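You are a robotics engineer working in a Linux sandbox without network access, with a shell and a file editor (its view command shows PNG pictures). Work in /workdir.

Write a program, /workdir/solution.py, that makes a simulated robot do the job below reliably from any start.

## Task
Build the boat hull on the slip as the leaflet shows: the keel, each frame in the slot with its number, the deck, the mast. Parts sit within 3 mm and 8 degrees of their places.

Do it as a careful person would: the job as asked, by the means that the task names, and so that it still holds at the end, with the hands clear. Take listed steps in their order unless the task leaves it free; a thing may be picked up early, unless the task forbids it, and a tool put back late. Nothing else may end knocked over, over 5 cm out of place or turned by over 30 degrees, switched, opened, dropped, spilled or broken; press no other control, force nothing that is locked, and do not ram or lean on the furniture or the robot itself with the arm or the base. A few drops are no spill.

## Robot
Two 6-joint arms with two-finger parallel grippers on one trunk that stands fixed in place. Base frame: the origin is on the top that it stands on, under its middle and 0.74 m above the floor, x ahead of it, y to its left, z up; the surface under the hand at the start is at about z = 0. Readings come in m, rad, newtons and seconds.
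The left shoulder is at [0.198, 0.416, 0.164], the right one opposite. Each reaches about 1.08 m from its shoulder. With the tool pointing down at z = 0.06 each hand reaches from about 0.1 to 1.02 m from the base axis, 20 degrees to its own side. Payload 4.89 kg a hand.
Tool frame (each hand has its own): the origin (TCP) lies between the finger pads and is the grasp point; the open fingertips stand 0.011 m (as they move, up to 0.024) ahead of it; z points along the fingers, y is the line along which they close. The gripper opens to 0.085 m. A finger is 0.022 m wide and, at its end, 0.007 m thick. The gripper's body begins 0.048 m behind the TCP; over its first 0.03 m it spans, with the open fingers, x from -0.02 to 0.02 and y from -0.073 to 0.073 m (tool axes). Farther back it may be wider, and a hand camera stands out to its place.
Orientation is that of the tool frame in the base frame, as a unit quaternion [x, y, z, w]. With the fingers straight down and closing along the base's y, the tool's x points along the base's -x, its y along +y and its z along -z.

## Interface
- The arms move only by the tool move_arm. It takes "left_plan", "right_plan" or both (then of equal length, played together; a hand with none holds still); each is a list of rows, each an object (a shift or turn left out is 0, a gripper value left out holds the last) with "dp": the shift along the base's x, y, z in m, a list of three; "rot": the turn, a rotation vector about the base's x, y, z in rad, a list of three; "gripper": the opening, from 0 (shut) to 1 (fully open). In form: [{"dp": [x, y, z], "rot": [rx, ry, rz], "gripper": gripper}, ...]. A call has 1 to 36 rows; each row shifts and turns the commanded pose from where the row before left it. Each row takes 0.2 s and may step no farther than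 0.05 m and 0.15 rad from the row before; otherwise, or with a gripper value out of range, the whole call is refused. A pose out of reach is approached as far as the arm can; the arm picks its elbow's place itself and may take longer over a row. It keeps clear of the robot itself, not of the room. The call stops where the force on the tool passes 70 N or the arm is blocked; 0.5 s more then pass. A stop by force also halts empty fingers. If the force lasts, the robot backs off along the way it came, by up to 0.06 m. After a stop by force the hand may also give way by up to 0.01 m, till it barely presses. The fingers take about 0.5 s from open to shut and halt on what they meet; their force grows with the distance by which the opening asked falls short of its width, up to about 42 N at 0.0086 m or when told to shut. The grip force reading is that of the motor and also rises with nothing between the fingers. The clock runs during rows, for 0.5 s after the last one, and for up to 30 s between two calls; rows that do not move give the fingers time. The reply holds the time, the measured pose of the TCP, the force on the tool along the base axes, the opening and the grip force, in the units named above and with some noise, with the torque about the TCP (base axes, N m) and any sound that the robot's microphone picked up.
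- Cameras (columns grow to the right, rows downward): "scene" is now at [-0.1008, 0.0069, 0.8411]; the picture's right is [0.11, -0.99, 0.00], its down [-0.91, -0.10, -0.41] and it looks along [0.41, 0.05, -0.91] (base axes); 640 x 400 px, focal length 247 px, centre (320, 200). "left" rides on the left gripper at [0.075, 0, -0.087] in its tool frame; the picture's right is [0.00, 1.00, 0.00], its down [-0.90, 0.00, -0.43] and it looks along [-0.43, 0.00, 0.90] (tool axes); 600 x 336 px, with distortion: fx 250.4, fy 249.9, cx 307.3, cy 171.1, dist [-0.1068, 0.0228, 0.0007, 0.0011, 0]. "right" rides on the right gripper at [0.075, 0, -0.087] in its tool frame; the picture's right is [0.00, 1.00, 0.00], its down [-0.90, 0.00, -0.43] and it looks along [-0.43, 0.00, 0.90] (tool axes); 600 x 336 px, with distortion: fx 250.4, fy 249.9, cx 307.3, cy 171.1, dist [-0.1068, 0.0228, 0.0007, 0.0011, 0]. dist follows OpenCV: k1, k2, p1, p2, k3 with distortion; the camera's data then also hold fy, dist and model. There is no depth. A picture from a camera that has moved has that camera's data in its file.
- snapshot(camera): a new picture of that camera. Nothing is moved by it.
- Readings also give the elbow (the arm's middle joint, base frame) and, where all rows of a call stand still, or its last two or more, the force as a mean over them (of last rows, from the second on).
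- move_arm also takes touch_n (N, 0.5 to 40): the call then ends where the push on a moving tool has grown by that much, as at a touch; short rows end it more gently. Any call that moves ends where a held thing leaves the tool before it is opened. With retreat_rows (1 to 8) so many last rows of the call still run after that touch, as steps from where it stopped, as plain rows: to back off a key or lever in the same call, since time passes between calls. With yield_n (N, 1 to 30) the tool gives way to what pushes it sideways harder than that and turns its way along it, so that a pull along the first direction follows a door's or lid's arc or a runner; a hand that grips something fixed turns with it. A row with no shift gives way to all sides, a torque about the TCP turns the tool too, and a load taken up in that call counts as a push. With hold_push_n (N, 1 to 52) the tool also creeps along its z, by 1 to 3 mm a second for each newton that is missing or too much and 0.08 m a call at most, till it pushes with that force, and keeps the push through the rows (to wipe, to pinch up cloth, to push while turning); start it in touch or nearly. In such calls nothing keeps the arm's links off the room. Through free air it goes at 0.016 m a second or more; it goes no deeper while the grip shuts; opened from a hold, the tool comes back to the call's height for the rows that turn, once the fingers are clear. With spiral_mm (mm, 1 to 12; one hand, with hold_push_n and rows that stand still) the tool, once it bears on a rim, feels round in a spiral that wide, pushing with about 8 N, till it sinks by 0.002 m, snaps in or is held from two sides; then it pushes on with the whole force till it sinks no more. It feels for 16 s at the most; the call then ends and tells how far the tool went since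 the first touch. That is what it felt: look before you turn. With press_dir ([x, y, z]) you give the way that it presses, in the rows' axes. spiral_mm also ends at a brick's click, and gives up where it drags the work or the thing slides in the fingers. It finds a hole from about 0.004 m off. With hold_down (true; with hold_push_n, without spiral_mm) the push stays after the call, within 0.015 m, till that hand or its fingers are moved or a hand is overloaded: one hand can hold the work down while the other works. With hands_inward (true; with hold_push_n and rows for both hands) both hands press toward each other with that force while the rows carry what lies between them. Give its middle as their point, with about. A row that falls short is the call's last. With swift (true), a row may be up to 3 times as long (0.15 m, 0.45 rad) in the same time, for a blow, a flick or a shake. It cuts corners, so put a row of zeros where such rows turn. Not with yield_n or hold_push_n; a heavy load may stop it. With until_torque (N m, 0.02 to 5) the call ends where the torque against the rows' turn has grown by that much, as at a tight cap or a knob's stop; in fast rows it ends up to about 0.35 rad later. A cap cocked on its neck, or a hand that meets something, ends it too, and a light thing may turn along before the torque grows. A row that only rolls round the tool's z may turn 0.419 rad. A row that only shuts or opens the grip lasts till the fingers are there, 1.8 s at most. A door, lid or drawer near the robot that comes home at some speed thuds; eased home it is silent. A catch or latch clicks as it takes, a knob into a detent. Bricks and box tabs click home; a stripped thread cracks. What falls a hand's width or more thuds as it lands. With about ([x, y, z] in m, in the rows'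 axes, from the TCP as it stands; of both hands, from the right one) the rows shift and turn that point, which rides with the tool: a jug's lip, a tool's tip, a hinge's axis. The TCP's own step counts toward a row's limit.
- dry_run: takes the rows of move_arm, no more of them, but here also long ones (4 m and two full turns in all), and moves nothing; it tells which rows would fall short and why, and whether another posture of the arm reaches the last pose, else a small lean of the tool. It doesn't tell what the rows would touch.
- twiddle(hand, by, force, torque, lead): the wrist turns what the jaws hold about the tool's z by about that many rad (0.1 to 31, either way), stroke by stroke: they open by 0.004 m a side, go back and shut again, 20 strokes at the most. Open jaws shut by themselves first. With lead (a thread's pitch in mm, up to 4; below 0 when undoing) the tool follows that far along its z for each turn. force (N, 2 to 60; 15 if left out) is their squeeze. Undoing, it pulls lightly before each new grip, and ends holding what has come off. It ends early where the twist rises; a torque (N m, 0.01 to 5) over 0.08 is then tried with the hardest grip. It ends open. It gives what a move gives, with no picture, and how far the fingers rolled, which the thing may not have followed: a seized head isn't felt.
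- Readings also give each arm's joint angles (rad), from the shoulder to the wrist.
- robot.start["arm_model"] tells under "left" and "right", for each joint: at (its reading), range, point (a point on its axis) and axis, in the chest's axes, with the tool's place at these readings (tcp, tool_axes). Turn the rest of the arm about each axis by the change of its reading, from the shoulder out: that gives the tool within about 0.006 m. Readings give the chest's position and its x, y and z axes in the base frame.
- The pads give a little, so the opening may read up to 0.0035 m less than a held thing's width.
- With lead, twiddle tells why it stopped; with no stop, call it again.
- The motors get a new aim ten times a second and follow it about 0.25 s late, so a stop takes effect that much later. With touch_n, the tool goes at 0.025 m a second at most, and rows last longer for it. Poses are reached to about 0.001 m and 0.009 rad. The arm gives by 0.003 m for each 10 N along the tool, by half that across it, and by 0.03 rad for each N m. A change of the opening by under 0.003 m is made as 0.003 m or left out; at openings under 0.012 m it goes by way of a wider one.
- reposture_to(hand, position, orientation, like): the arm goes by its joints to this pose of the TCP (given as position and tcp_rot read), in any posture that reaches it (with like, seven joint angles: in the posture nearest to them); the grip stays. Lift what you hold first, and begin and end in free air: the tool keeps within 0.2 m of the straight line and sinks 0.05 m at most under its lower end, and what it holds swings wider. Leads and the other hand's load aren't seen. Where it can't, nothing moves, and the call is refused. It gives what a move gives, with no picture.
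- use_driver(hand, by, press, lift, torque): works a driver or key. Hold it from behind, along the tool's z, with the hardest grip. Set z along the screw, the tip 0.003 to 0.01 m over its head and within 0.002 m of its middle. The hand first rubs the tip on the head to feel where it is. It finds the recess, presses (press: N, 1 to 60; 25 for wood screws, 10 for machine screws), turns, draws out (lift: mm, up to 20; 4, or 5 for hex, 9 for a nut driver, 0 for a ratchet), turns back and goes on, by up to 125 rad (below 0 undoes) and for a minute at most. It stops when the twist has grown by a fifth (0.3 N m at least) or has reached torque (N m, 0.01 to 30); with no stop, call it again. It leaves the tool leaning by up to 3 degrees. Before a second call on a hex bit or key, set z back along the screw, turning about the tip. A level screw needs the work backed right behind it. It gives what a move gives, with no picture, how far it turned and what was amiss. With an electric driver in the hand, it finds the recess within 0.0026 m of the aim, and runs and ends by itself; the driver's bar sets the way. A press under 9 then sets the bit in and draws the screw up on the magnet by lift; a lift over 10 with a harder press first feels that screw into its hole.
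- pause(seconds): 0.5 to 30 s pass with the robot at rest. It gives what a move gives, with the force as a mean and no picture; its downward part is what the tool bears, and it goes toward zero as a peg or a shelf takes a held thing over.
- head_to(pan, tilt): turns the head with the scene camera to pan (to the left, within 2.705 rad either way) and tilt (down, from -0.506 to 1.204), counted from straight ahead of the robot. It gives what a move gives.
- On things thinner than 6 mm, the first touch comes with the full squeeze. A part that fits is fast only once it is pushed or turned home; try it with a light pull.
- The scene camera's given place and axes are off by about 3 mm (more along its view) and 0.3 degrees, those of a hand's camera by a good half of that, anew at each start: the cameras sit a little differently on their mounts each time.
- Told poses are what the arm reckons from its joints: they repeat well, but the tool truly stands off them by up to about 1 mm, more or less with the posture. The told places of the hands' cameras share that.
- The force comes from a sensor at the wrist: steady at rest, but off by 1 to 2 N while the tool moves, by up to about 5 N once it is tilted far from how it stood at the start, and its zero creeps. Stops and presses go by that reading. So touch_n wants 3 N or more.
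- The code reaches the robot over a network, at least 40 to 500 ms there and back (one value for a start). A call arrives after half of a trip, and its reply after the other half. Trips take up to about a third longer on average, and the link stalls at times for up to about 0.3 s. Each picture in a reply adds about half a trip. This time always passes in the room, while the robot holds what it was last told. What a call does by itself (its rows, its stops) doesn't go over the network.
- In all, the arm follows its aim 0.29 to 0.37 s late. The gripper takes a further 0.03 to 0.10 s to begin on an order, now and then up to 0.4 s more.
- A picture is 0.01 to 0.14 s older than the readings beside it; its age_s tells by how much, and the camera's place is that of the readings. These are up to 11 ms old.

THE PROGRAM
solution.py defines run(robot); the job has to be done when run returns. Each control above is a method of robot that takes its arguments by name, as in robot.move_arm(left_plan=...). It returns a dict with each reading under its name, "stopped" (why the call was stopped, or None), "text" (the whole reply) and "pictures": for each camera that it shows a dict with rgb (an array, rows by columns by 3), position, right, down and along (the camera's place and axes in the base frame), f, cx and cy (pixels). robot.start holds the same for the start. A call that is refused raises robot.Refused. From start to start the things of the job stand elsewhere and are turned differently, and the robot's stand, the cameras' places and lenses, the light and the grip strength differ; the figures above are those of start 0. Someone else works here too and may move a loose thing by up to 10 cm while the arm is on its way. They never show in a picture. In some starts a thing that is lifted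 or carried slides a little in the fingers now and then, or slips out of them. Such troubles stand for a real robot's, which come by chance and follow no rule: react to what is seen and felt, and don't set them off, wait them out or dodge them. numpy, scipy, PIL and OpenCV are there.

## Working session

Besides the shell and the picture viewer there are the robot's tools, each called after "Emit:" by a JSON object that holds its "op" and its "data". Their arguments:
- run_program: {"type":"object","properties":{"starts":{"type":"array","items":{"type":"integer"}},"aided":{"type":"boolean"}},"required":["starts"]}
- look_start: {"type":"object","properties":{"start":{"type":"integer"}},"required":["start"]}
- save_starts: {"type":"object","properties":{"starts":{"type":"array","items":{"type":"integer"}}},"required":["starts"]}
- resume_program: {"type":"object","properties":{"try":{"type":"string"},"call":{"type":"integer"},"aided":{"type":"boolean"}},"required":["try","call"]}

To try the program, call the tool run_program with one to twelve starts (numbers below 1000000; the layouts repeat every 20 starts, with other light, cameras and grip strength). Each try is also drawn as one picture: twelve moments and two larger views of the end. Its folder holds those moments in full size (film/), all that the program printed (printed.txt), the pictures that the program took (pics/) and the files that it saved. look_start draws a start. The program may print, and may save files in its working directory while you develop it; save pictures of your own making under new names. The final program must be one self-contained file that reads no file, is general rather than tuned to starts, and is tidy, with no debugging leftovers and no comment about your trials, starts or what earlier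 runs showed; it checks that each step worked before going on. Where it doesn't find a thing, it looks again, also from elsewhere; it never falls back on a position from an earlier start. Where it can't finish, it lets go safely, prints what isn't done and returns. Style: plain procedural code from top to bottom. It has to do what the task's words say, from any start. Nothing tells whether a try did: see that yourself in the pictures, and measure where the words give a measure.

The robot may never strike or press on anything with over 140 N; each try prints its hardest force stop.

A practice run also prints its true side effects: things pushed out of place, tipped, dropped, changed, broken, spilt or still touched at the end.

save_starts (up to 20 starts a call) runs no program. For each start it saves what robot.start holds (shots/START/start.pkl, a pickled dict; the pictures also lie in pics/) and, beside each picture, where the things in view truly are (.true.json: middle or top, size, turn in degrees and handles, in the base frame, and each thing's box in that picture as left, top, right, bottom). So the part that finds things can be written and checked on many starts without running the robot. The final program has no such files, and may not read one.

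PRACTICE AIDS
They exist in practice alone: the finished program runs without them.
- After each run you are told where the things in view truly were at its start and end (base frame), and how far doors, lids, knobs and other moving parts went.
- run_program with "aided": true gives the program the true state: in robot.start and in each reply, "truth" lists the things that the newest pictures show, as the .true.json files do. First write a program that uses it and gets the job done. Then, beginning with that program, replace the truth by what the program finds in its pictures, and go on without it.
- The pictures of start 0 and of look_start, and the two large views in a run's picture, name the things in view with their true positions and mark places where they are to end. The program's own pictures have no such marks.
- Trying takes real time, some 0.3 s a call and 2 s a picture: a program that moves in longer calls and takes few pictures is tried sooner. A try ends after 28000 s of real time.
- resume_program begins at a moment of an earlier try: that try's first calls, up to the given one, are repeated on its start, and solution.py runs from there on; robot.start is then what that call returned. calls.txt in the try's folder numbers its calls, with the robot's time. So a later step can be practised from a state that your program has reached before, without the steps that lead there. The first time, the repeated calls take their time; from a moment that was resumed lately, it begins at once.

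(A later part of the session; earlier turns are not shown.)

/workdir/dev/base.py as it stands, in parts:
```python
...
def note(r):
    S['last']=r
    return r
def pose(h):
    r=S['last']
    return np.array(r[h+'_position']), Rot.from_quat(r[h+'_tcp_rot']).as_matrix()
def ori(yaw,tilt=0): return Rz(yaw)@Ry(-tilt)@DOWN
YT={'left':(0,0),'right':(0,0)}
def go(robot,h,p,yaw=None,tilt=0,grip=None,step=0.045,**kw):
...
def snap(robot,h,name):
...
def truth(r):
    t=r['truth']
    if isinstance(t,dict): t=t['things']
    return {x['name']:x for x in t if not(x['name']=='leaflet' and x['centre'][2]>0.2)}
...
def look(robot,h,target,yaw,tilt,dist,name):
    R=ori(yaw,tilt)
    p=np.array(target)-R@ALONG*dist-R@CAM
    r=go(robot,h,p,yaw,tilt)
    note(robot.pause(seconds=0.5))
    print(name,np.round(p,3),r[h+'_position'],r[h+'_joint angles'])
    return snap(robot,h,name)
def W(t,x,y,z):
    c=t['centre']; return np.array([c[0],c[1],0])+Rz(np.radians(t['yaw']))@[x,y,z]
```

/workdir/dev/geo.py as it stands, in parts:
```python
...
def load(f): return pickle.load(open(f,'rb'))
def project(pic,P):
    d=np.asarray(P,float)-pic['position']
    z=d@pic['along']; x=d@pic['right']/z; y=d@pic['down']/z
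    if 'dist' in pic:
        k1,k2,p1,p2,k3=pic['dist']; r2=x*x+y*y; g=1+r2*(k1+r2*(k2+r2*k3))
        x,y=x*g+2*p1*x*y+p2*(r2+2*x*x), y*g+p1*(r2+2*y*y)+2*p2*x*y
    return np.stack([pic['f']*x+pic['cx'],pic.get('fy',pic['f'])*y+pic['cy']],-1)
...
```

View /workdir/tmp/a.png

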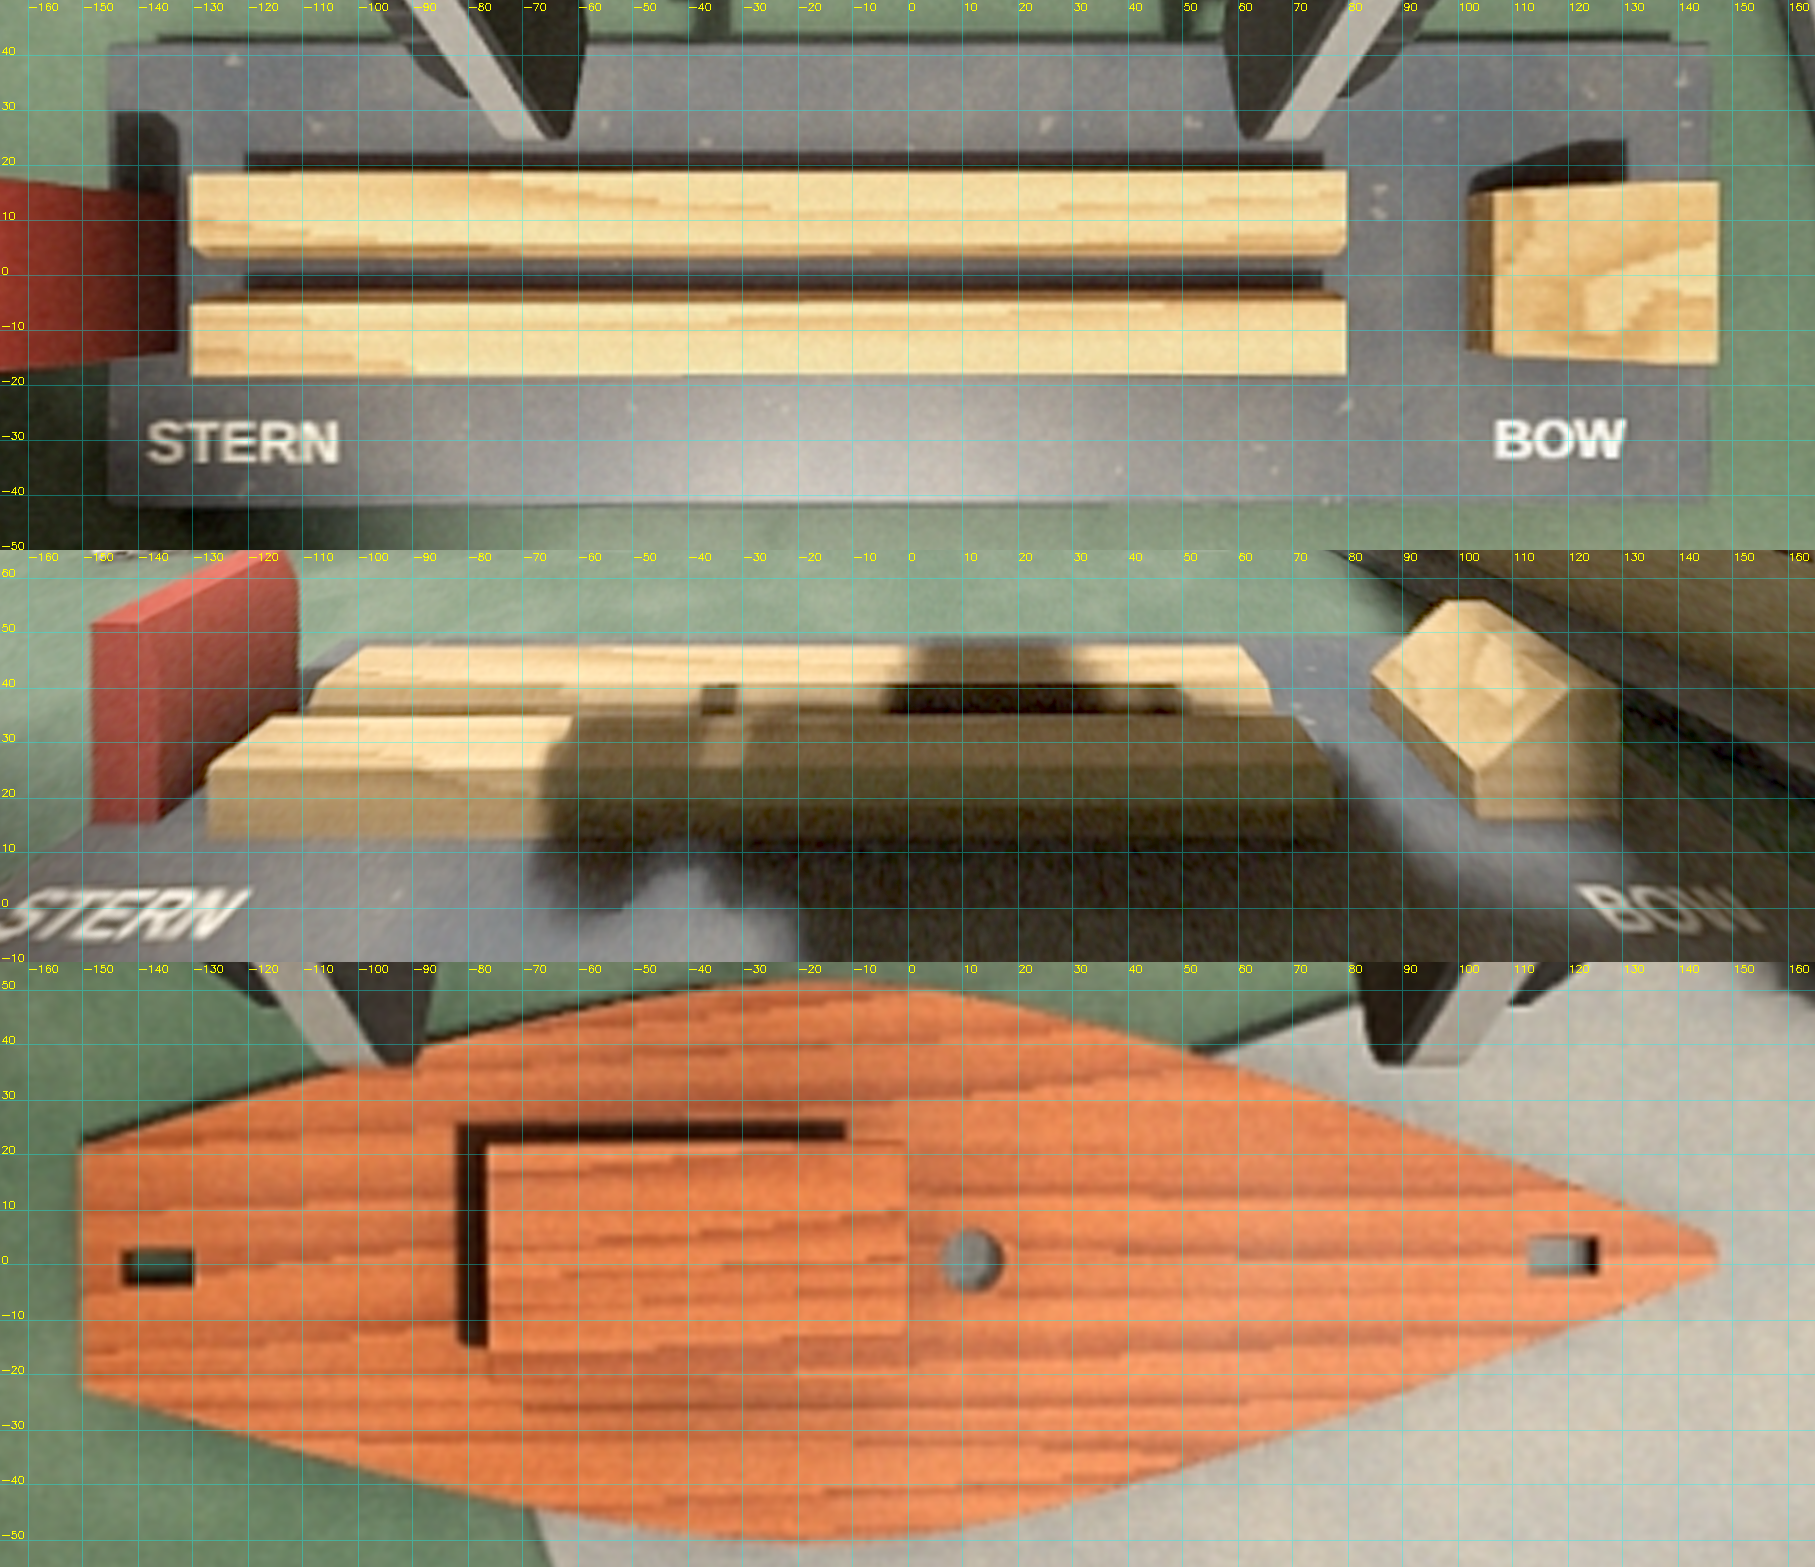

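View /workdir/tmp/b.png

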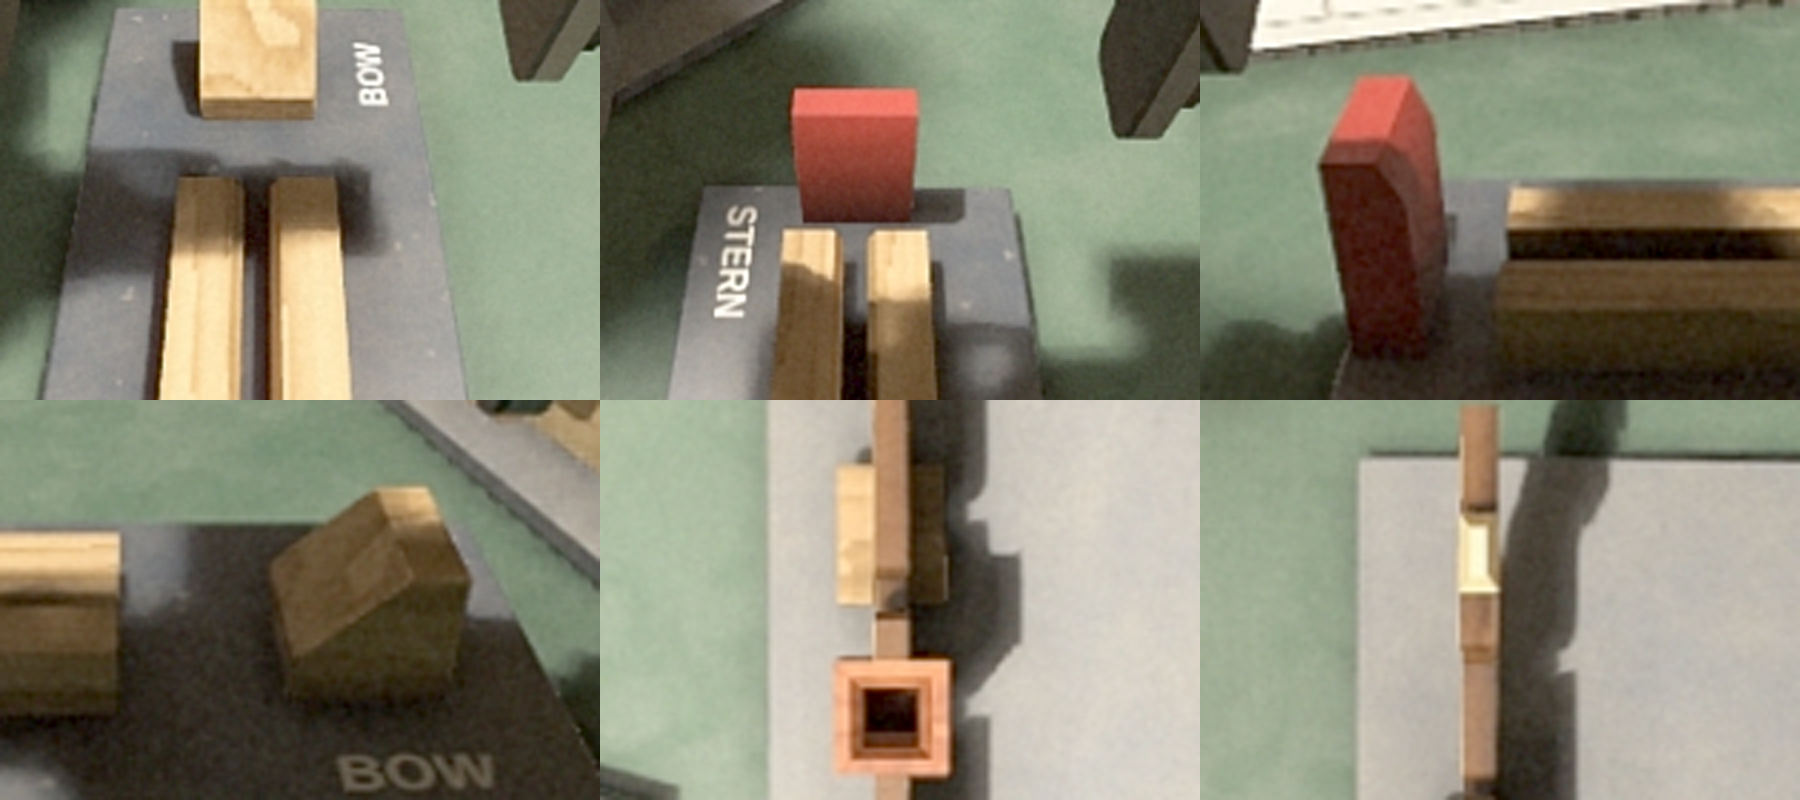

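```bash
cd /workdir; cat > dev/fitgeo.py <<'EOF'
# development tool: parametric edge fit
import numpy as np, cv2
from geo import *
from scipy.ndimage import map_coordinates
def loft(a,b):
    a=np.array(a,float)/1000;b=np.array(b,float)/1000;n=len(a)
    if np.cross(a,np.roll(a,-1,0)).sum(0)@(b-a).mean(0)<0: a=a[::-1];b=b[::-1]
    return [a[::-1],b]+[np.array([a[i],a[(i+1)%n],b[(i+1)%n],b[i]]) for i in range(n)]
def prism(prof,axis,lo,hi):
    return loft(np.insert(np.array(prof,float),axis,lo,1),np.insert(np.array(prof,float),axis,hi,1))
def rectp(x0,x1,y0,y1): return [(x0,y0),(x1,y0),(x1,y1),(x0,y1)]
def box(x0,x1,y0,y1,z0,z1): return prism(rectp(x0,x1,y0,y1),2,z0,z1)
def mesh(faces):
    A=np.vstack(faces);B=np.vstack([np.roll(f,-1,0) for f in faces]);F=np.concatenate([[i]*len(f) for i,f in enumerate(faces)])
    O=np.array([f[0] for f in faces]); N=np.array([np.cross(f-f[0],np.roll(f,-1,0)-f[0]).sum(0) for f in faces]);N/=np.linalg.norm(N,axis=1)[:,None]+1e-15
    return dict(A=A,B=B,F=F,O=O,N=N)
def cast(m,c,D):
    a=m['A']-c;b=m['B']-c;o=m['O'][m['F']]-c
    s1=D@np.cross(o,a).T>0;s2=D@np.cross(a,b).T>0;s3=D@np.cross(b,o).T>0
    ok=np.linalg.norm(np.cross(a-o,b-o),axis=1)>1e-12
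    w=((s1&s2&s3).astype(np.int8)-(~s1&~s2&~s3))*ok
    w=np.add.reduceat(w,np.searchsorted(m['F'],np.arange(len(m['O']))),axis=1)
    t=((m['O']-c)*m['N']).sum(1)/(D@m['N'].T+1e-15)
    t=np.where((w!=0)&(t>0),t,np.inf)
    return t.min(1),t.argmin(1)
def fixcam(pic,d):
    R=np.array([pic['right'],pic['down'],pic['along']]).T
    u,_,vt=np.linalg.svd(R);R=u@vt
    q=dict(pic);q['position']=pic['position']+R@d[:3]/1000
    R=R@Rot.from_rotvec(np.array(d[3:6])/1000).as_matrix()
    q['right'],q['down'],q['along']=R.T
    return q
FING=np.zeros((336,600),np.uint8)
cv2.fillPoly(FING,[np.array([(0,336),(0,300),(120,270),(160,250),(180,225),(195,200),(222,200),(232,240),(205,310),(215,322),(385,322),(395,310),(388,240),(394,200),(422,200),(455,255),(500,265),(600,300),(600,336)])],1)
def samples(m,pic,spacing=4,contour_only=False):
    c=pic['position'];front=((m['O']-c)*m['N']).sum(1)<0
    idx=np.nonzero(front[m['F']])[0]
    L=np.linalg.norm(project(pic,m['A'][idx])-project(pic,m['B'][idx]),axis=1)
    n=np.where(L<3,0,np.clip(L/spacing,1,60)).astype(int)
    e=np.repeat(idx,n);t=np.concatenate([(np.arange(k)+.5)/k for k in n])
    P=m['A'][e]+t[:,None]*(m['B'][e]-m['A'][e])
    d=P-c; z=d@pic['along']; 
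    q=project(pic,P);k=(z>0.02)&(np.abs(d@pic['right'])<1.6*z)&(np.abs(d@pic['down'])<z)&(q[:,0]>8)&(q[:,0]<592)&(q[:,1]>8)&(q[:,1]<328)
    k[k]&=FING[q[k,1].astype(int),q[k,0].astype(int)]==0
    e,t,P,q,d=e[k],t[k],P[k],q[k],d[k]
    T=(m['B']-m['A'])[e];T/=np.linalg.norm(T,axis=1)[:,None]
    out=np.cross(T,d);out/=np.linalg.norm(out,axis=1)[:,None];out*=np.sign((out*np.cross(T,m['N'][m['F'][e]])).sum(1))[:,None]
    px=np.linalg.norm(d,axis=1)[:,None]/250
    ti,fi=cast(m,c,d-out*px*1.6);to,fo=cast(m,c,d+out*px*1.6)
    k=(fi==m['F'][e])&np.isfinite(ti)&(to>0.985)&(~np.isfinite(to)|(np.abs((m['N'][fi]*m['N'][fo]).sum(1))<0.9)|(to>1.03))
    if contour_only: k&=to>1.02
    nn=project(pic,P+T*1e-4)-q;nn=np.stack([nn[:,1],-nn[:,0]],1);nn/=np.linalg.norm(nn,axis=1)[:,None]
    return e[k],t[k],q[k],nn[k]
def measure(pic,q,n,rng):
    img=pic['rgb'].astype(np.float32); s=np.arange(-rng-1,rng+1.01,0.25)
    pr=0
    for a in(-1,0,1):
        xy=(q[:,None]+s[None,:,None]*n[:,None]+a*np.stack([n[:,1],-n[:,0]],1)[:,None]).astype(np.float32)
        pr=pr+cv2.remap(img,xy[...,0],xy[...,1],cv2.INTER_CUBIC)/3
    g=np.linalg.norm(pr[:,6:]-pr[:,:-6],axis=2);s=s[3:-3]
    i=(g*np.exp(-0.5*(s/rng*1.2)**2)).argmax(1);r=np.arange(len(i))
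    for _ in range(4):
        i=np.clip(i,1,len(s)-2);i=i+(g[r,i+1]>g[r,i]).astype(int)-(g[r,i-1]>np.maximum(g[r,i],g[r,i+1]))
    ok=(i>0)&(i<len(s)-1);i=np.clip(i,1,len(s)-2)
    a,b,c=g[r,i-1],g[r,i],g[r,i+1]
    return s[i]+0.25*np.clip(0.5*(a-c)/(a-2*b+c-1e-6),-1,1), np.clip((b-12)/30,0,1)*ok
def fit(par,sig,build,pics,rngs=(5,4,3,2,2,1.5,1.5),contour_only=False,viewsig=(0.25,0.3)):
    # par: dict of values ; sig: dict of prior sigmas for free ones ; build(par,i)->faces in the world
    par=dict(par);par0=dict(par);free=list(sig);nv=len(pics);V=np.zeros((nv,3))
    cam=lambda p,i,v: fixcam(pics[i],np.array([p['c%d'%j] for j in range(6)])+np.r_[v,0,0,0])
    for rng in rngs:
        Js=[];rs=[];ws=[]
        per=getattr(build,'perview',False)
        ms=None
        for i in range(nv):
            if per or ms is None:
                m=mesh(build(par,i));ms=[]
                for k in free:
                    p=dict(par);p[k]+=0.02;ms.append((p,m if k[0]=='c' and k[1:].isdigit() else mesh(build(p,i))))
            pc=cam(par,i,V[i]);e,t,q,n=samples(m,pc,contour_only=contour_only)
            if not len(e): continue
            r,w=measure(pc,q,n,rng)
            J=np.zeros((len(e),len(free)+3*nv))
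            pts=lambda m:m['A'][e]+t[:,None]*(m['B'][e]-m['A'][e])
            for j,(p,m2) in enumerate(ms): J[:,j]=((project(cam(p,i,V[i]),pts(m2))-q)*n).sum(1)/0.02
            for j in range(3): J[:,len(free)+3*i+j]=((project(cam(par,i,V[i]+0.02*np.eye(3)[j]),pts(m))-q)*n).sum(1)/0.02
            Js.append(J);rs.append(r);ws.append(w)
        J=np.vstack(Js);r=np.concatenate(rs);w0=np.concatenate(ws)
        sg=np.r_[[sig[k] for k in free],[viewsig[0]]*(3*nv)];x0=np.r_[[par0[k]-par[k] for k in free],-V.ravel()]
        x=np.zeros(J.shape[1])
        for it in range(8):
            w=w0/(1+((r-J@x)/(0.25*rng))**2)**2/0.6**2
            H=J.T@(J*w[:,None])+np.diag(1/sg**2);x=np.linalg.solve(H,J.T@(w*r)+x0/sg**2)
        for j,k in enumerate(free): par[k]+=x[j]
        V+=x[len(free):].reshape(nv,3)
    sd=np.sqrt(np.diag(np.linalg.inv(H)))
    print('n',len(r),'median|r|',np.median(np.abs(r-J@x)[w0>0.5]))
    print(', '.join('%s=%.2f(%.2f)'%(k,par[k],sd[j]) for j,k in enumerate(free)))
    return par,[cam(par,i,V[i]) for i in range(nv)]
def overlay(m,pc,sc=3):
    im=cv2.resize(pc['rgb'][:,:,::-1],None,fx=sc,fy=sc,interpolation=cv2.INTER_CUBIC)
    im=(255*(im/255.)**0.7).astype(np.uint8)
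    e,t,q,n=samples(m,pc,spacing=2)
    for p in q: cv2.circle(im,tuple(((p+.5)*sc*16-8).astype(int)),14,(255,0,0),-1,cv2.LINE_AA,4)
    return im
def place(faces,x,y,z,yaw,pitch=0,roll=0):
    R=Rot.from_euler('ZYX',[yaw,pitch,roll],degrees=True).as_matrix()
    return [f@R.T+np.array([x,y,z])/1000 for f in faces]
EOF
cat > dev/g1.py <<'EOF'
from fitgeo import *
import glob
R='/workdir/runs/004_start19/'
P=dict(c0=0,c1=0,c2=0,c3=0,c4=0,c5=0,sx=351,sy=1,sa=-106,pz=12,rx0=-131,rx1=78,ry=18.3,rg=3.3,rc=5.8,rz=24,rzc=20,
 px0=-154,px1=-145.5,pw=15,pc=-148,pcz=44,bx0=107,bx1=135,bw=15,bz0=22,bx2=127,bz1=40,
 kx=366,ky=-214,ka=0,kz=8,top=56,sb=36,sh=76,s0=-96,sp=44,sw=3.25,cw=5.5,cz=53,h0=-124,h1=-120,h2=105,h3=108,b1x=137,b1z=50,b2x=122,b2z=27,b3x=100,b3z=8,b4x=75,b4z=1,b5x=60,
 t0=-133.5,t1=122,tw=6,tz=80,tt=3.5,ty=1,mx=14,mw=10,mz0=26,mz1=58,hx0=-95,hx1=55,hw=15,hy=11,hz=13,hy2=9.5,
 dx=435,dy=-357,da=161,dz=8,dt=4,q0=-76,q1=-4,qw=18,qz=22,q2=-74,q3=-6,qw2=16,ds0=-136,ds1=119,dsw=6.5,dsy=3.5,dh=12,dhr=5.6)
DX=[-149,-125,-100,-75,-55,-35,-15,5,25,50,80,110,143,149];DW=[22,30,37.5,44,48,50.3,51,49.5,45.5,38,28,17.5,5,2]
for i,w in enumerate(DW): P['w%d'%i]=w
def slip(p):
    f=box(-155,155,-45,45,0,p['pz'])
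    for s in(-1,1): f+=prism([(s*p['rg'],p['pz']),(s*p['ry'],p['pz']),(s*p['ry'],p['rz']),(s*p['rc'],p['rz']),(s*p['rg'],p['rzc'])],0,p['rx0'],p['rx1'])
    f+=prism([(p['px0'],p['pz']),(p['px1'],p['pz']),(p['px1'],p['pcz']),(p['pc'],50),(p['px0'],50)],1,-p['pw'],p['pw'])
    f+=prism([(p['bx0'],p['pz']),(p['bx1'],p['pz']),(p['bx1'],p['bz1']),(p['bx2'],p['bz1']),(p['bx0'],p['bz0'])],1,-p['bw'],p['bw'])
    return f
def keel(p):
    pr=[(-145,0),(-145,p['sh']),(p['h0'],p['sh']),(p['h1'],p['top'])]
    for i in range(5):
        x=p['s0']+i*p['sp'];pr+=[(x-p['cw'],p['top']),(x-p['sw'],p['cz']),(x-p['sw'],p['sb']),(x+p['sw'],p['sb']),(x+p['sw'],p['cz']),(x+p['cw'],p['top'])]
    pr+=[(p['h2'],p['top']),(p['h3'],p['sh']),(145,p['sh']),(p['b1x'],p['b1z']),(p['b2x'],p['b2z']),(p['b3x'],p['b3z']),(p['b4x'],p['b4z']),(p['b5x'],0)]
    f=prism(pr,1,-3,3)
    for x in(p['t0'],p['t1']):
        f+=box(x-p['tw'],x+p['tw'],-3,3,p['sh'],p['tz'])
        f+=loft(np.insert(np.array(rectp(x-p['tw'],x+p['tw'],-3,3),float),2,p['tz'],1),np.insert(np.array(rectp(x-p['tt'],x+p['tt'],-p['ty'],p['ty']),float),2,85,1))
    f+=box(p['mx']-p['mw'],p['mx']+p['mw'],-p['mw'],p['mw'],p['mz0'],p['mz1'])
    return f
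def holders(p):
    f=[]
    for x in(p['hx0'],p['hx1']):
        for s in(-1,1): f+=prism([(s*3.3,0),(s*p['hy'],0),(s*p['hy2'],p['hz']),(s*3.3,p['hz'])],0,x-p['hw'],x+p['hw'])
    return f
def deck(p):
    w=[p['w%d'%i] for i in range(len(DX))]
    f=prism([(x,-y) for x,y in zip(DX,w)]+[(x,y) for x,y in zip(DX,w)][::-1],2,0,p['dt'])
    f+=box(p['q2'],p['q3'],-p['qw2'],p['qw2'],p['dt'],p['qz'])+box(p['q0'],p['q1'],-p['qw'],p['qw'],p['qz'],25)
    for x in(p['ds0'],p['ds1']): f+=box(x-p['dsw'],x+p['dsw'],-p['dsy'],p['dsy'],p['dt'],p['dt']+0.01)
    return f
def build(p,i): return place(slip(p),p['sx'],p['sy'],0,p['sa'])+place(keel(p)+holders(p),p['kx'],p['ky'],p['kz'],p['ka'])+place(deck(p),p['dx'],p['dy'],p['dz'],p['da'])
if __name__=='__main__':
    names=sorted(glob.glob(R+'slip*.pkl')+glob.glob(R+'keel*.pkl')+glob.glob(R+'deck*.pkl'))
    pics=[load(n) for n in names]
    sig={k:2. for k in P};sig.update(c3=4,c4=4,c5=4,sa=.5,ka=.5,da=.5,kz=0.1,dz=0.1)
    for k in ['b1z','b2z','b3x','b4x','b5x']: sig[k]=0.7
    par,cams=fit(P,sig,build,pics,rngs=(4,3,3,2,2,1.5,1.5))
    pickle.dump((par,cams,names),open('/workdir/tmp/g1.pkl','wb'))
    m=mesh(build(par,0))
    sel=[i for i,n in enumerate(names) if any(s in n for s in['keel_side2','slip_side1'])]
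    cv2.imwrite('/workdir/tmp/a.png',np.vstack([overlay(m,cams[i])[200:800] for i in sel]))
EOF
cd dev; time python3 g1.py
```

```text
n 19468 median|r| 0.1660071837446916
c0=-0.43(0.08), c1=0.61(0.08), c2=-0.51(0.08), c3=1.74(0.24), c4=-1.80(0.18), c5=0.74(0.19), sx=351.63(0.08), sy=0.70(0.08), sa=-105.95(0.01), pz=11.61(0.07), rx0=-127.74(0.13), rx1=78.95(0.07), ry=18.14(0.02), rg=3.09(0.02), rc=5.18(0.01), rz=25.11(0.06), rzc=21.84(0.07), px0=-152.79(0.13), px1=-140.41(0.12), pw=14.91(0.06), pc=-143.65(0.13), pcz=42.70(0.67), bx0=107.94(0.07), bx1=134.85(0.05), bw=14.98(0.03), bz0=21.11(0.09), bx2=125.49(0.06), bz1=37.24(0.07), kx=366.33(0.09), ky=-214.67(0.08), ka=0.02(0.01), kz=8.19(0.06), top=56.24(0.05), sb=36.27(0.07), sh=76.33(0.06), s0=-97.10(0.05), sp=43.99(0.02), sw=3.28(0.02), cw=4.67(0.04), cz=53.87(0.09), h0=-125.11(0.09), h1=-121.05(0.09), h2=102.91(0.12), h3=106.87(0.11), b1x=135.53(0.28), b1z=50.61(0.50), b2x=120.73(0.37), b2z=27.23(0.44), b3x=100.44(0.41), b3z=9.06(0.28), b4x=75.06(0.66), b4z=0.44(0.28), b5x=60.00(0.70), t0=-135.11(0.07), t1=120.98(0.10), tw=6.04(0.06), tz=81.05(0.10), tt=3.61(0.08), ty=1.27(0.05), mx=12.89(0.07), mw=10.08(0.02), mz0=28.57(0.12), mz1=56.25(0.06), hx0=-91.22(0.07), hx1=52.14(0.17), hw=14.81(0.05), hy=11.51(0.06), hz=15.66(0.06), hy2=11.61(0.05), dx=435.57(0.13), dy=-358.05(0.10), da=161.42(0.02), dz=8.01(0.07), dt=4.34(0.07), q0=-73.78(0.22), q1=0.83(0.14), qw=19.90(0.04), qz=21.92(0.13), q2=-73.95(1.99), q3=-1.57(0.15), qw2=17.28(0.08), ds0=-136.00(2.00), ds1=119.00(2.00), dsw=6.50(2.00), dsy=3.50(2.00), dh=12.00(2.00), dhr=5.60(2.00), w0=22.01(0.15), w1=29.03(0.11), w2=36.23(0.11), w3=42.45(0.10), w4=46.65(0.10), w5=49.81(0.10), w6=51.18(0.10), w7=49.62(0.10), w8=45.69(0.10), w9=38.57(0.09), w10=28.71(0.09), w11=17.82(0.09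), w12=5.34(0.12), w13=2.69(0.35)
real	0m10.701s
user	0m16.741s
sys	0m0.348s
```

View /workdir/tmp/a.png

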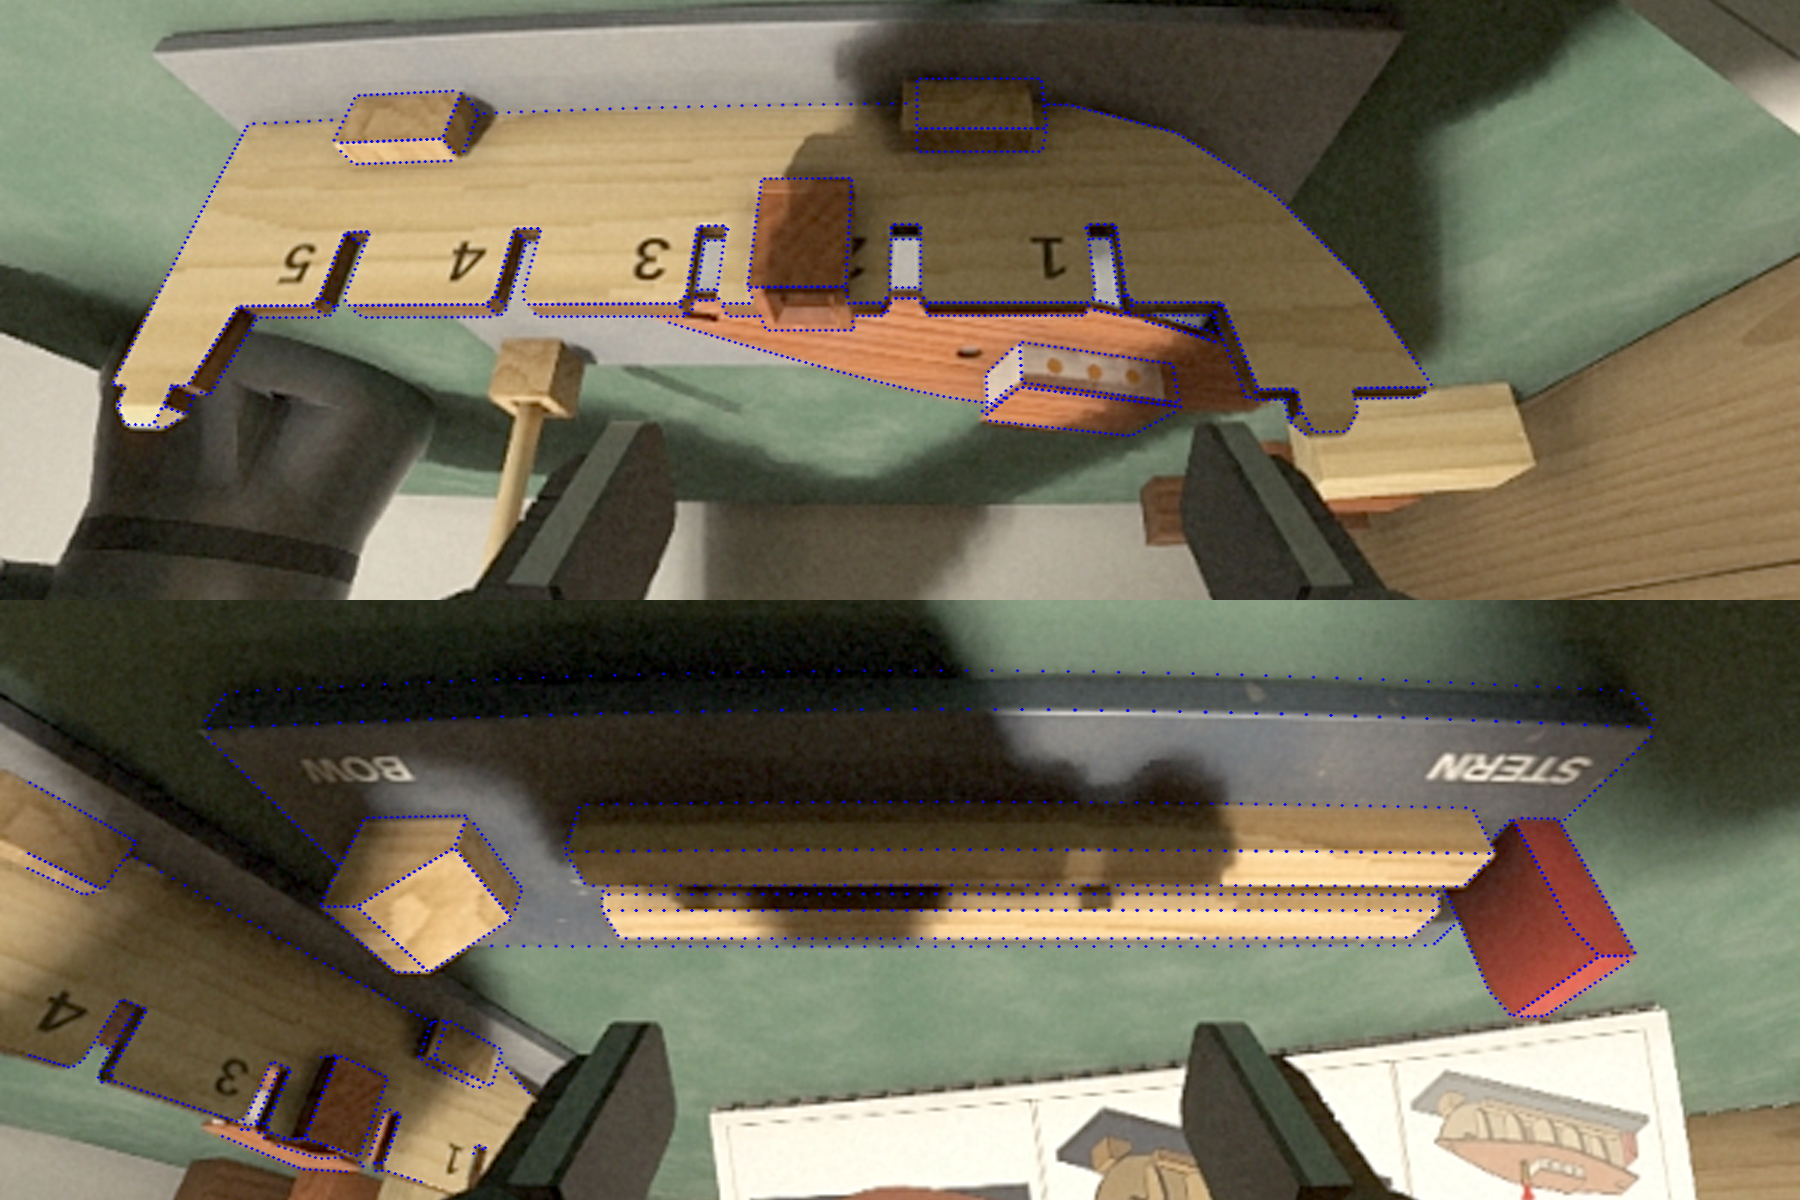

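```bash
cd /workdir; cat > dev/e3.py <<'EOF'
def show(tag,r,h):
    print(tag,r['t'],r[h+'_position'],np.round(Rot.from_matrix(ori(*YT[h])@pose(h)[1].T).as_rotvec(),4),'F',r[h+'_wrist_force'],'T',r[h+'_wrist_torque'],'gap',r[h+'_finger_gap'],r[h+'_finger_force'],r['stopped'])
def tr(robot,name,cam='scene'):
    t=truth(robot.snapshot(camera=cam)).get(name)
    print('   truth',name,t and (t['centre'],t['yaw'],t['tilt'],t['foot_top_z']))
    return t
def grip(robot,h,g):
    r=note(robot.move_arm(**{h+'_plan':[{'gripper':g}]})); show('grip',r,h); return r
def run(robot):
    note(robot.start)
    T=truth(robot.start)
    h='right'
    s=dict(T['building slip']); ys=np.radians(s['yaw']); s['centre']=[0.3516,0.0007]
    k=T['boat keel']; yk=np.radians(k['yaw']); k['centre']=[0.3663,-0.2147]
    go(robot,'left',[0.35,0.35,0.3])
    r=go(robot,h,W(k,-0.031,0,0.15),yk,grip=0.35); show('a',r,h); print(W(k,-0.031,0,0.15))
    for i in range(2): show('zero',note(robot.move_arm(right_plan=[{'dp':[0,0,0]}])),h)
    for d in ([0.001,0,0],[0.0003,0,0],[0,0.0005,0],[0,0,0.002]): show(str(d),note(robot.move_arm(right_plan=[{'dp':d}])),h)
    show('pause',note(robot.pause(seconds=1)),h)
    snap(robot,h,'k_above')
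    r=go(robot,h,W(k,-0.031,0,0.06),yk,step=0.025); show('down',r,h)
    r=go(robot,h,W(k,-0.031,0,0.06),yk,step=0.025); show('down',r,h)
    snap(robot,h,'k_at')
    grip(robot,h,0); snap(robot,h,'k_grip'); tr(robot,'boat keel')
    p,_=pose(h)
    r=go(robot,h,p+[0,0,0.03],step=0.01); show('up',r,h)
    r=go(robot,h,p+[0,0,0.11]); show('up',r,h); tr(robot,'boat keel');snap(robot,h,'k_held')
    r=go(robot,h,W(s,-0.026,0,0.17),ys); show('over',r,h); tr(robot,'boat keel')
    r=go(robot,h,W(s,-0.0255,0,0.11),ys); show('over',r,h)
    r=go(robot,h,W(s,-0.0255,0,0.11),ys); show('over',r,h); tr(robot,'boat keel');snap(robot,h,'k_over')
    for z in (0.09,0.08,0.075,0.07,0.066,0.062):
        r=go(robot,h,W(s,-0.0255,0,z),ys,touch_n=15); show('in',r,h)
    tr(robot,'boat keel');snap(robot,h,'k_in')
    grip(robot,h,0.35)
    r=go(robot,h,W(s,-0.0255,0,0.2),ys); tr(robot,'boat keel');snap(robot,h,'k_done')
    r=go(robot,h,[0.36,-0.12,0.22],np.pi/2,0.4,grip=1)
    h='left'
    for name,x in (('stern',-0.097),('aft',-0.053),('midship',-0.009),('fore',0.035),('bow',0.079)):
        name+=' frame'
        f=T[name]; yf=np.radians(f['yaw'])
        r=go(robot,h,W(f,0,0,0.15),yf,grip=0.3); show('f above',r,h); snap(robot,h,name+'_above')
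        r=go(robot,h,W(f,0,0,0.075),yf,step=0.025);r=go(robot,h,W(f,0,0,0.075),yf); show('f at',r,h)
        grip(robot,h,0)
        p,_=pose(h)
        r=go(robot,h,p+[0,0,0.03],step=0.01); show('up',r,h)
        r=go(robot,h,p+[0,0,0.11]); show('up',r,h); tr(robot,name);snap(robot,h,name+'_held')
        r=go(robot,h,[0.36,0.1,0.2],0);tr(robot,name)
        look(robot,'right',[0.36,0.1,0.16],np.pi/2,0.6,0.23,name+'_show');tr(robot,name,'right')
        if name=='aft frame':
            go(robot,h,[0.36,0.1,0.2],-np.pi+0.3); snap(robot,'right',name+'_back')
        r=go(robot,'right',[0.36,-0.25,0.25],np.pi/2,0.4)
        y=ys+np.pi/2
        r=go(robot,h,W(s,0.0055+x,0,0.2),y)
        r=go(robot,h,W(s,0.0055+x,0,0.145),y); r=go(robot,h,W(s,0.0055+x,0,0.145),y); show('over',r,h); tr(robot,name);snap(robot,h,name+'_over')
        for z in (0.125,0.11,0.1,0.093):
            r=go(robot,h,W(s,0.0055+x,0,z),y,touch_n=15); show('in',r,h)
        snap(robot,h,name+'_in')
        grip(robot,h,0.25)
        r=go(robot,h,W(s,0.0055+x,0,0.2),y); tr(robot,name);snap(robot,h,name+'_done')
    go(robot,h,[0.35,0.35,0.3],0)
EOF
cat dev/base.py dev/e3.py > solution.py
```

```text
(no output)
```

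Emit:
{"op": "run_program", "data": {"starts": [19], "aided": true}}

```text
start 19: the program ran to its end; ended at 203 s after 192 calls; force stops 0; side effects: none; picture: runs/005_start19/film.png
truly, at the start (base frame, m): building slip middle [0.351, 0.001, 0.025], turned -106.0 degrees; boat keel middle [0.366, -0.214, 0.051], turned 0.0 degrees; bow frame middle [0.386, 0.321, 0.038], turned -62.0 degrees; fore frame middle [0.264, 0.256, 0.038], turned -62.0 degrees; midship frame middle [0.427, 0.343, 0.038], turned -62.0 degrees; aft frame middle [0.345, 0.3, 0.038], turned -62.0 degrees; stern frame middle [0.305, 0.278, 0.038], turned -62.0 degrees; boat deck middle [0.435, -0.357, 0.021], turned 161.0 degrees; boat mast middle [0.239, -0.36, 0.099], turned -90.0 degrees; frame rack board middle [0.345, 0.3, 0.016], turned -62.0 degrees; leaflet middle [0.631, 0.047, 0.133], turned -91.0 degrees; pear bowl blank middle [0.68, 0.465, 0.021], turned -171.0 degrees; oak bowl blank middle [0.665, 0.585, 0.017], turned -126.0 degrees; keel and deck board middle [0.365, -0.28, 0.017], turned -90.0 degrees
truly, at the end (base frame, m): building slip middle [0.351, 0.001, 0.025], turned -106.0 degrees; boat keel middle [0.35, -0.005, 0.055], turned -106.0 degrees; bow frame middle [0.386, 0.321, 0.038], turned -62.0 degrees; fore frame middle [0.34, -0.038, 0.058], turned -16.0 degrees; midship frame middle [0.352, 0.004, 0.058], turned -16.0 degrees; aft frame middle [0.364, 0.046, 0.058], turned -16.0 degrees; stern frame middle [0.376, 0.089, 0.058], turned -16.0 degrees; boat deck middle [0.435, -0.357, 0.021], turned 161.0 degrees; boat mast middle [0.239, -0.36, 0.099], turned -90.0 degrees; keel and deck board middle [0.365, -0.28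, 0.017], turned -90.0 degrees; frame rack board middle [0.345, 0.3, 0.016], turned -62.0 degrees; lime spindle blank middle [0.663, -0.45, 0.023], turned -169.0 degrees; leaflet middle [0.631, 0.047, 0.133], turned -91.0 degrees; pear bowl blank middle [0.68, 0.465, 0.021], turned -171.0 degrees
0037] F [-0.3, 0.5, 0.0] T [-0.07, -0.03, 0.02] gap 0.006 28.9 None
in 165.3 [0.34, -0.0386, 0.1002] [ 0.0023  0.0017 -0.0065] F [-0.3, 0.8, 0.0] T [-0.12, -0.03, 0.01] gap 0.006 29.0 None
in 166.4 [0.3401, -0.038, 0.0969] [0.0023 0.0017 0.0017] F [-1.7, 1.5, 12.1] T [0.1, 0.07, 0.01] gap 0.006 28.5 None
grip 168.2 [0.34, -0.0379, 0.0969] [0.0042 0.0014 0.0017] F [-0.2, -0.2, -0.1] T [0.02, -0.05, 0.02] gap 0.0208 0.1 None
   truth fore frame ([0.34, -0.038, 0.058], -16.0, 0, [0.028, 0.088])
f above 172.6 [0.3865, 0.3211, 0.1494] [ 0.0024 -0.0038 -0.0044] F [-0.6, 0.6, 0.1] T [-0.07, -0.09, 0.02] gap 0.026 0.1 None
f at 175.2 [0.3865, 0.321, 0.0747] [-0.0024  0.0038 -0.0044] F [-0.4, 0.1, 0.4] T [-0.01, -0.09, 0.0] gap 0.026 0.1 None
grip 176.4 [0.3865, 0.321, 0.0746] [-0.0024  0.0038 -0.0044] F [-0.4, 0.2, 0.4] T [-0.05, -0.09, 0.0] gap 0.006 29.7 None
stopped stopped in row 3 (left hand): the held thing left the tool; the commanded pose is now the measured one
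up 177.8 [0.3858, 0.3208, 0.1051] [-0.0007  0.0027  0.0029] F [0.3, 0.3, -1.0] T [-0.02, 0.05, -0.04] gap 0.0 23.7 stopped in row 3 (left hand): the held thing left the tool; the commanded pose is now the measured one
up 179.0 [0.3866, 0.3212, 0.1841] [-0.0024  0.0038  0.0029] F [-0.4, 0.1, -0.8] T [0.0, -0.07, 0.01] gap 0.0 24.3 None
   truth bow frame ([0.386, 0.321, 0.038], -62.0, 1, [0.008, 0.068])
   truth bow frame ([0.386, 0.321, 0.038], -62.0, 0, [0.008, 0.068])
bow frame_show [0.36  0.012 0.246] [0.3589, 0.0128, 0.2461] [0.459, -0.119, 0.0, 2.135, 2.311, 1.045, -1.03]
   truth bow frame ([0.386, 0.321, 0.038], -62.0, 0, [0.008, 0.068])
over 191.7 [0.328, -0.0804, 0.1451] [-0.004   0.0006 -0.0022] F [-0.1, 0.5, 0.0] T [-0.07, -0.01, 0.0] gap 0.0 24.1 None
   truth bow frame ([0.386, 0.321, 0.038], -62.0, 0, [0.008, 0.068])
in 193.7 [0.3285, -0.0804, 0.1245] [ 0.0059 -0.0008  0.0077] F [-0.9, 0.4, -0.3] T [-0.06, -0.15, 0.01] gap 0.0 24.6 None
in 195.0 [0.3288, -0.0805, 0.1106] [-0.002   0.0003 -0.0022] F [-0.6, -0.1, 0.4] T [0.02, -0.09, 0.02] gap 0.0 24.0 None
in 196.2 [0.3284, -0.0803, 0.0994] [-0.004   0.0006 -0.0022] F [-0.1, -0.1, -1.0] T [0.04, -0.02, 0.02] gap 0.0 23.9 None
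in 197.2 [0.3284, -0.0806, 0.0931] [ 0.0059 -0.0008 -0.0022] F [-0.3, 0.6, 0.1] T [-0.08, -0.04, 0.02] gap 0.0 24.3 None
grip 198.6 [0.3284, -0.0805, 0.0931] [ 0.0082  0.0009 -0.0022] F [-0.2, 0.6, 0.3] T [-0.08, -0.04, 0.02] gap 0.0208 0.1 None
   truth bow frame ([0.386, 0.321, 0.038], -62.0, 0, [0.008, 0.068])
```

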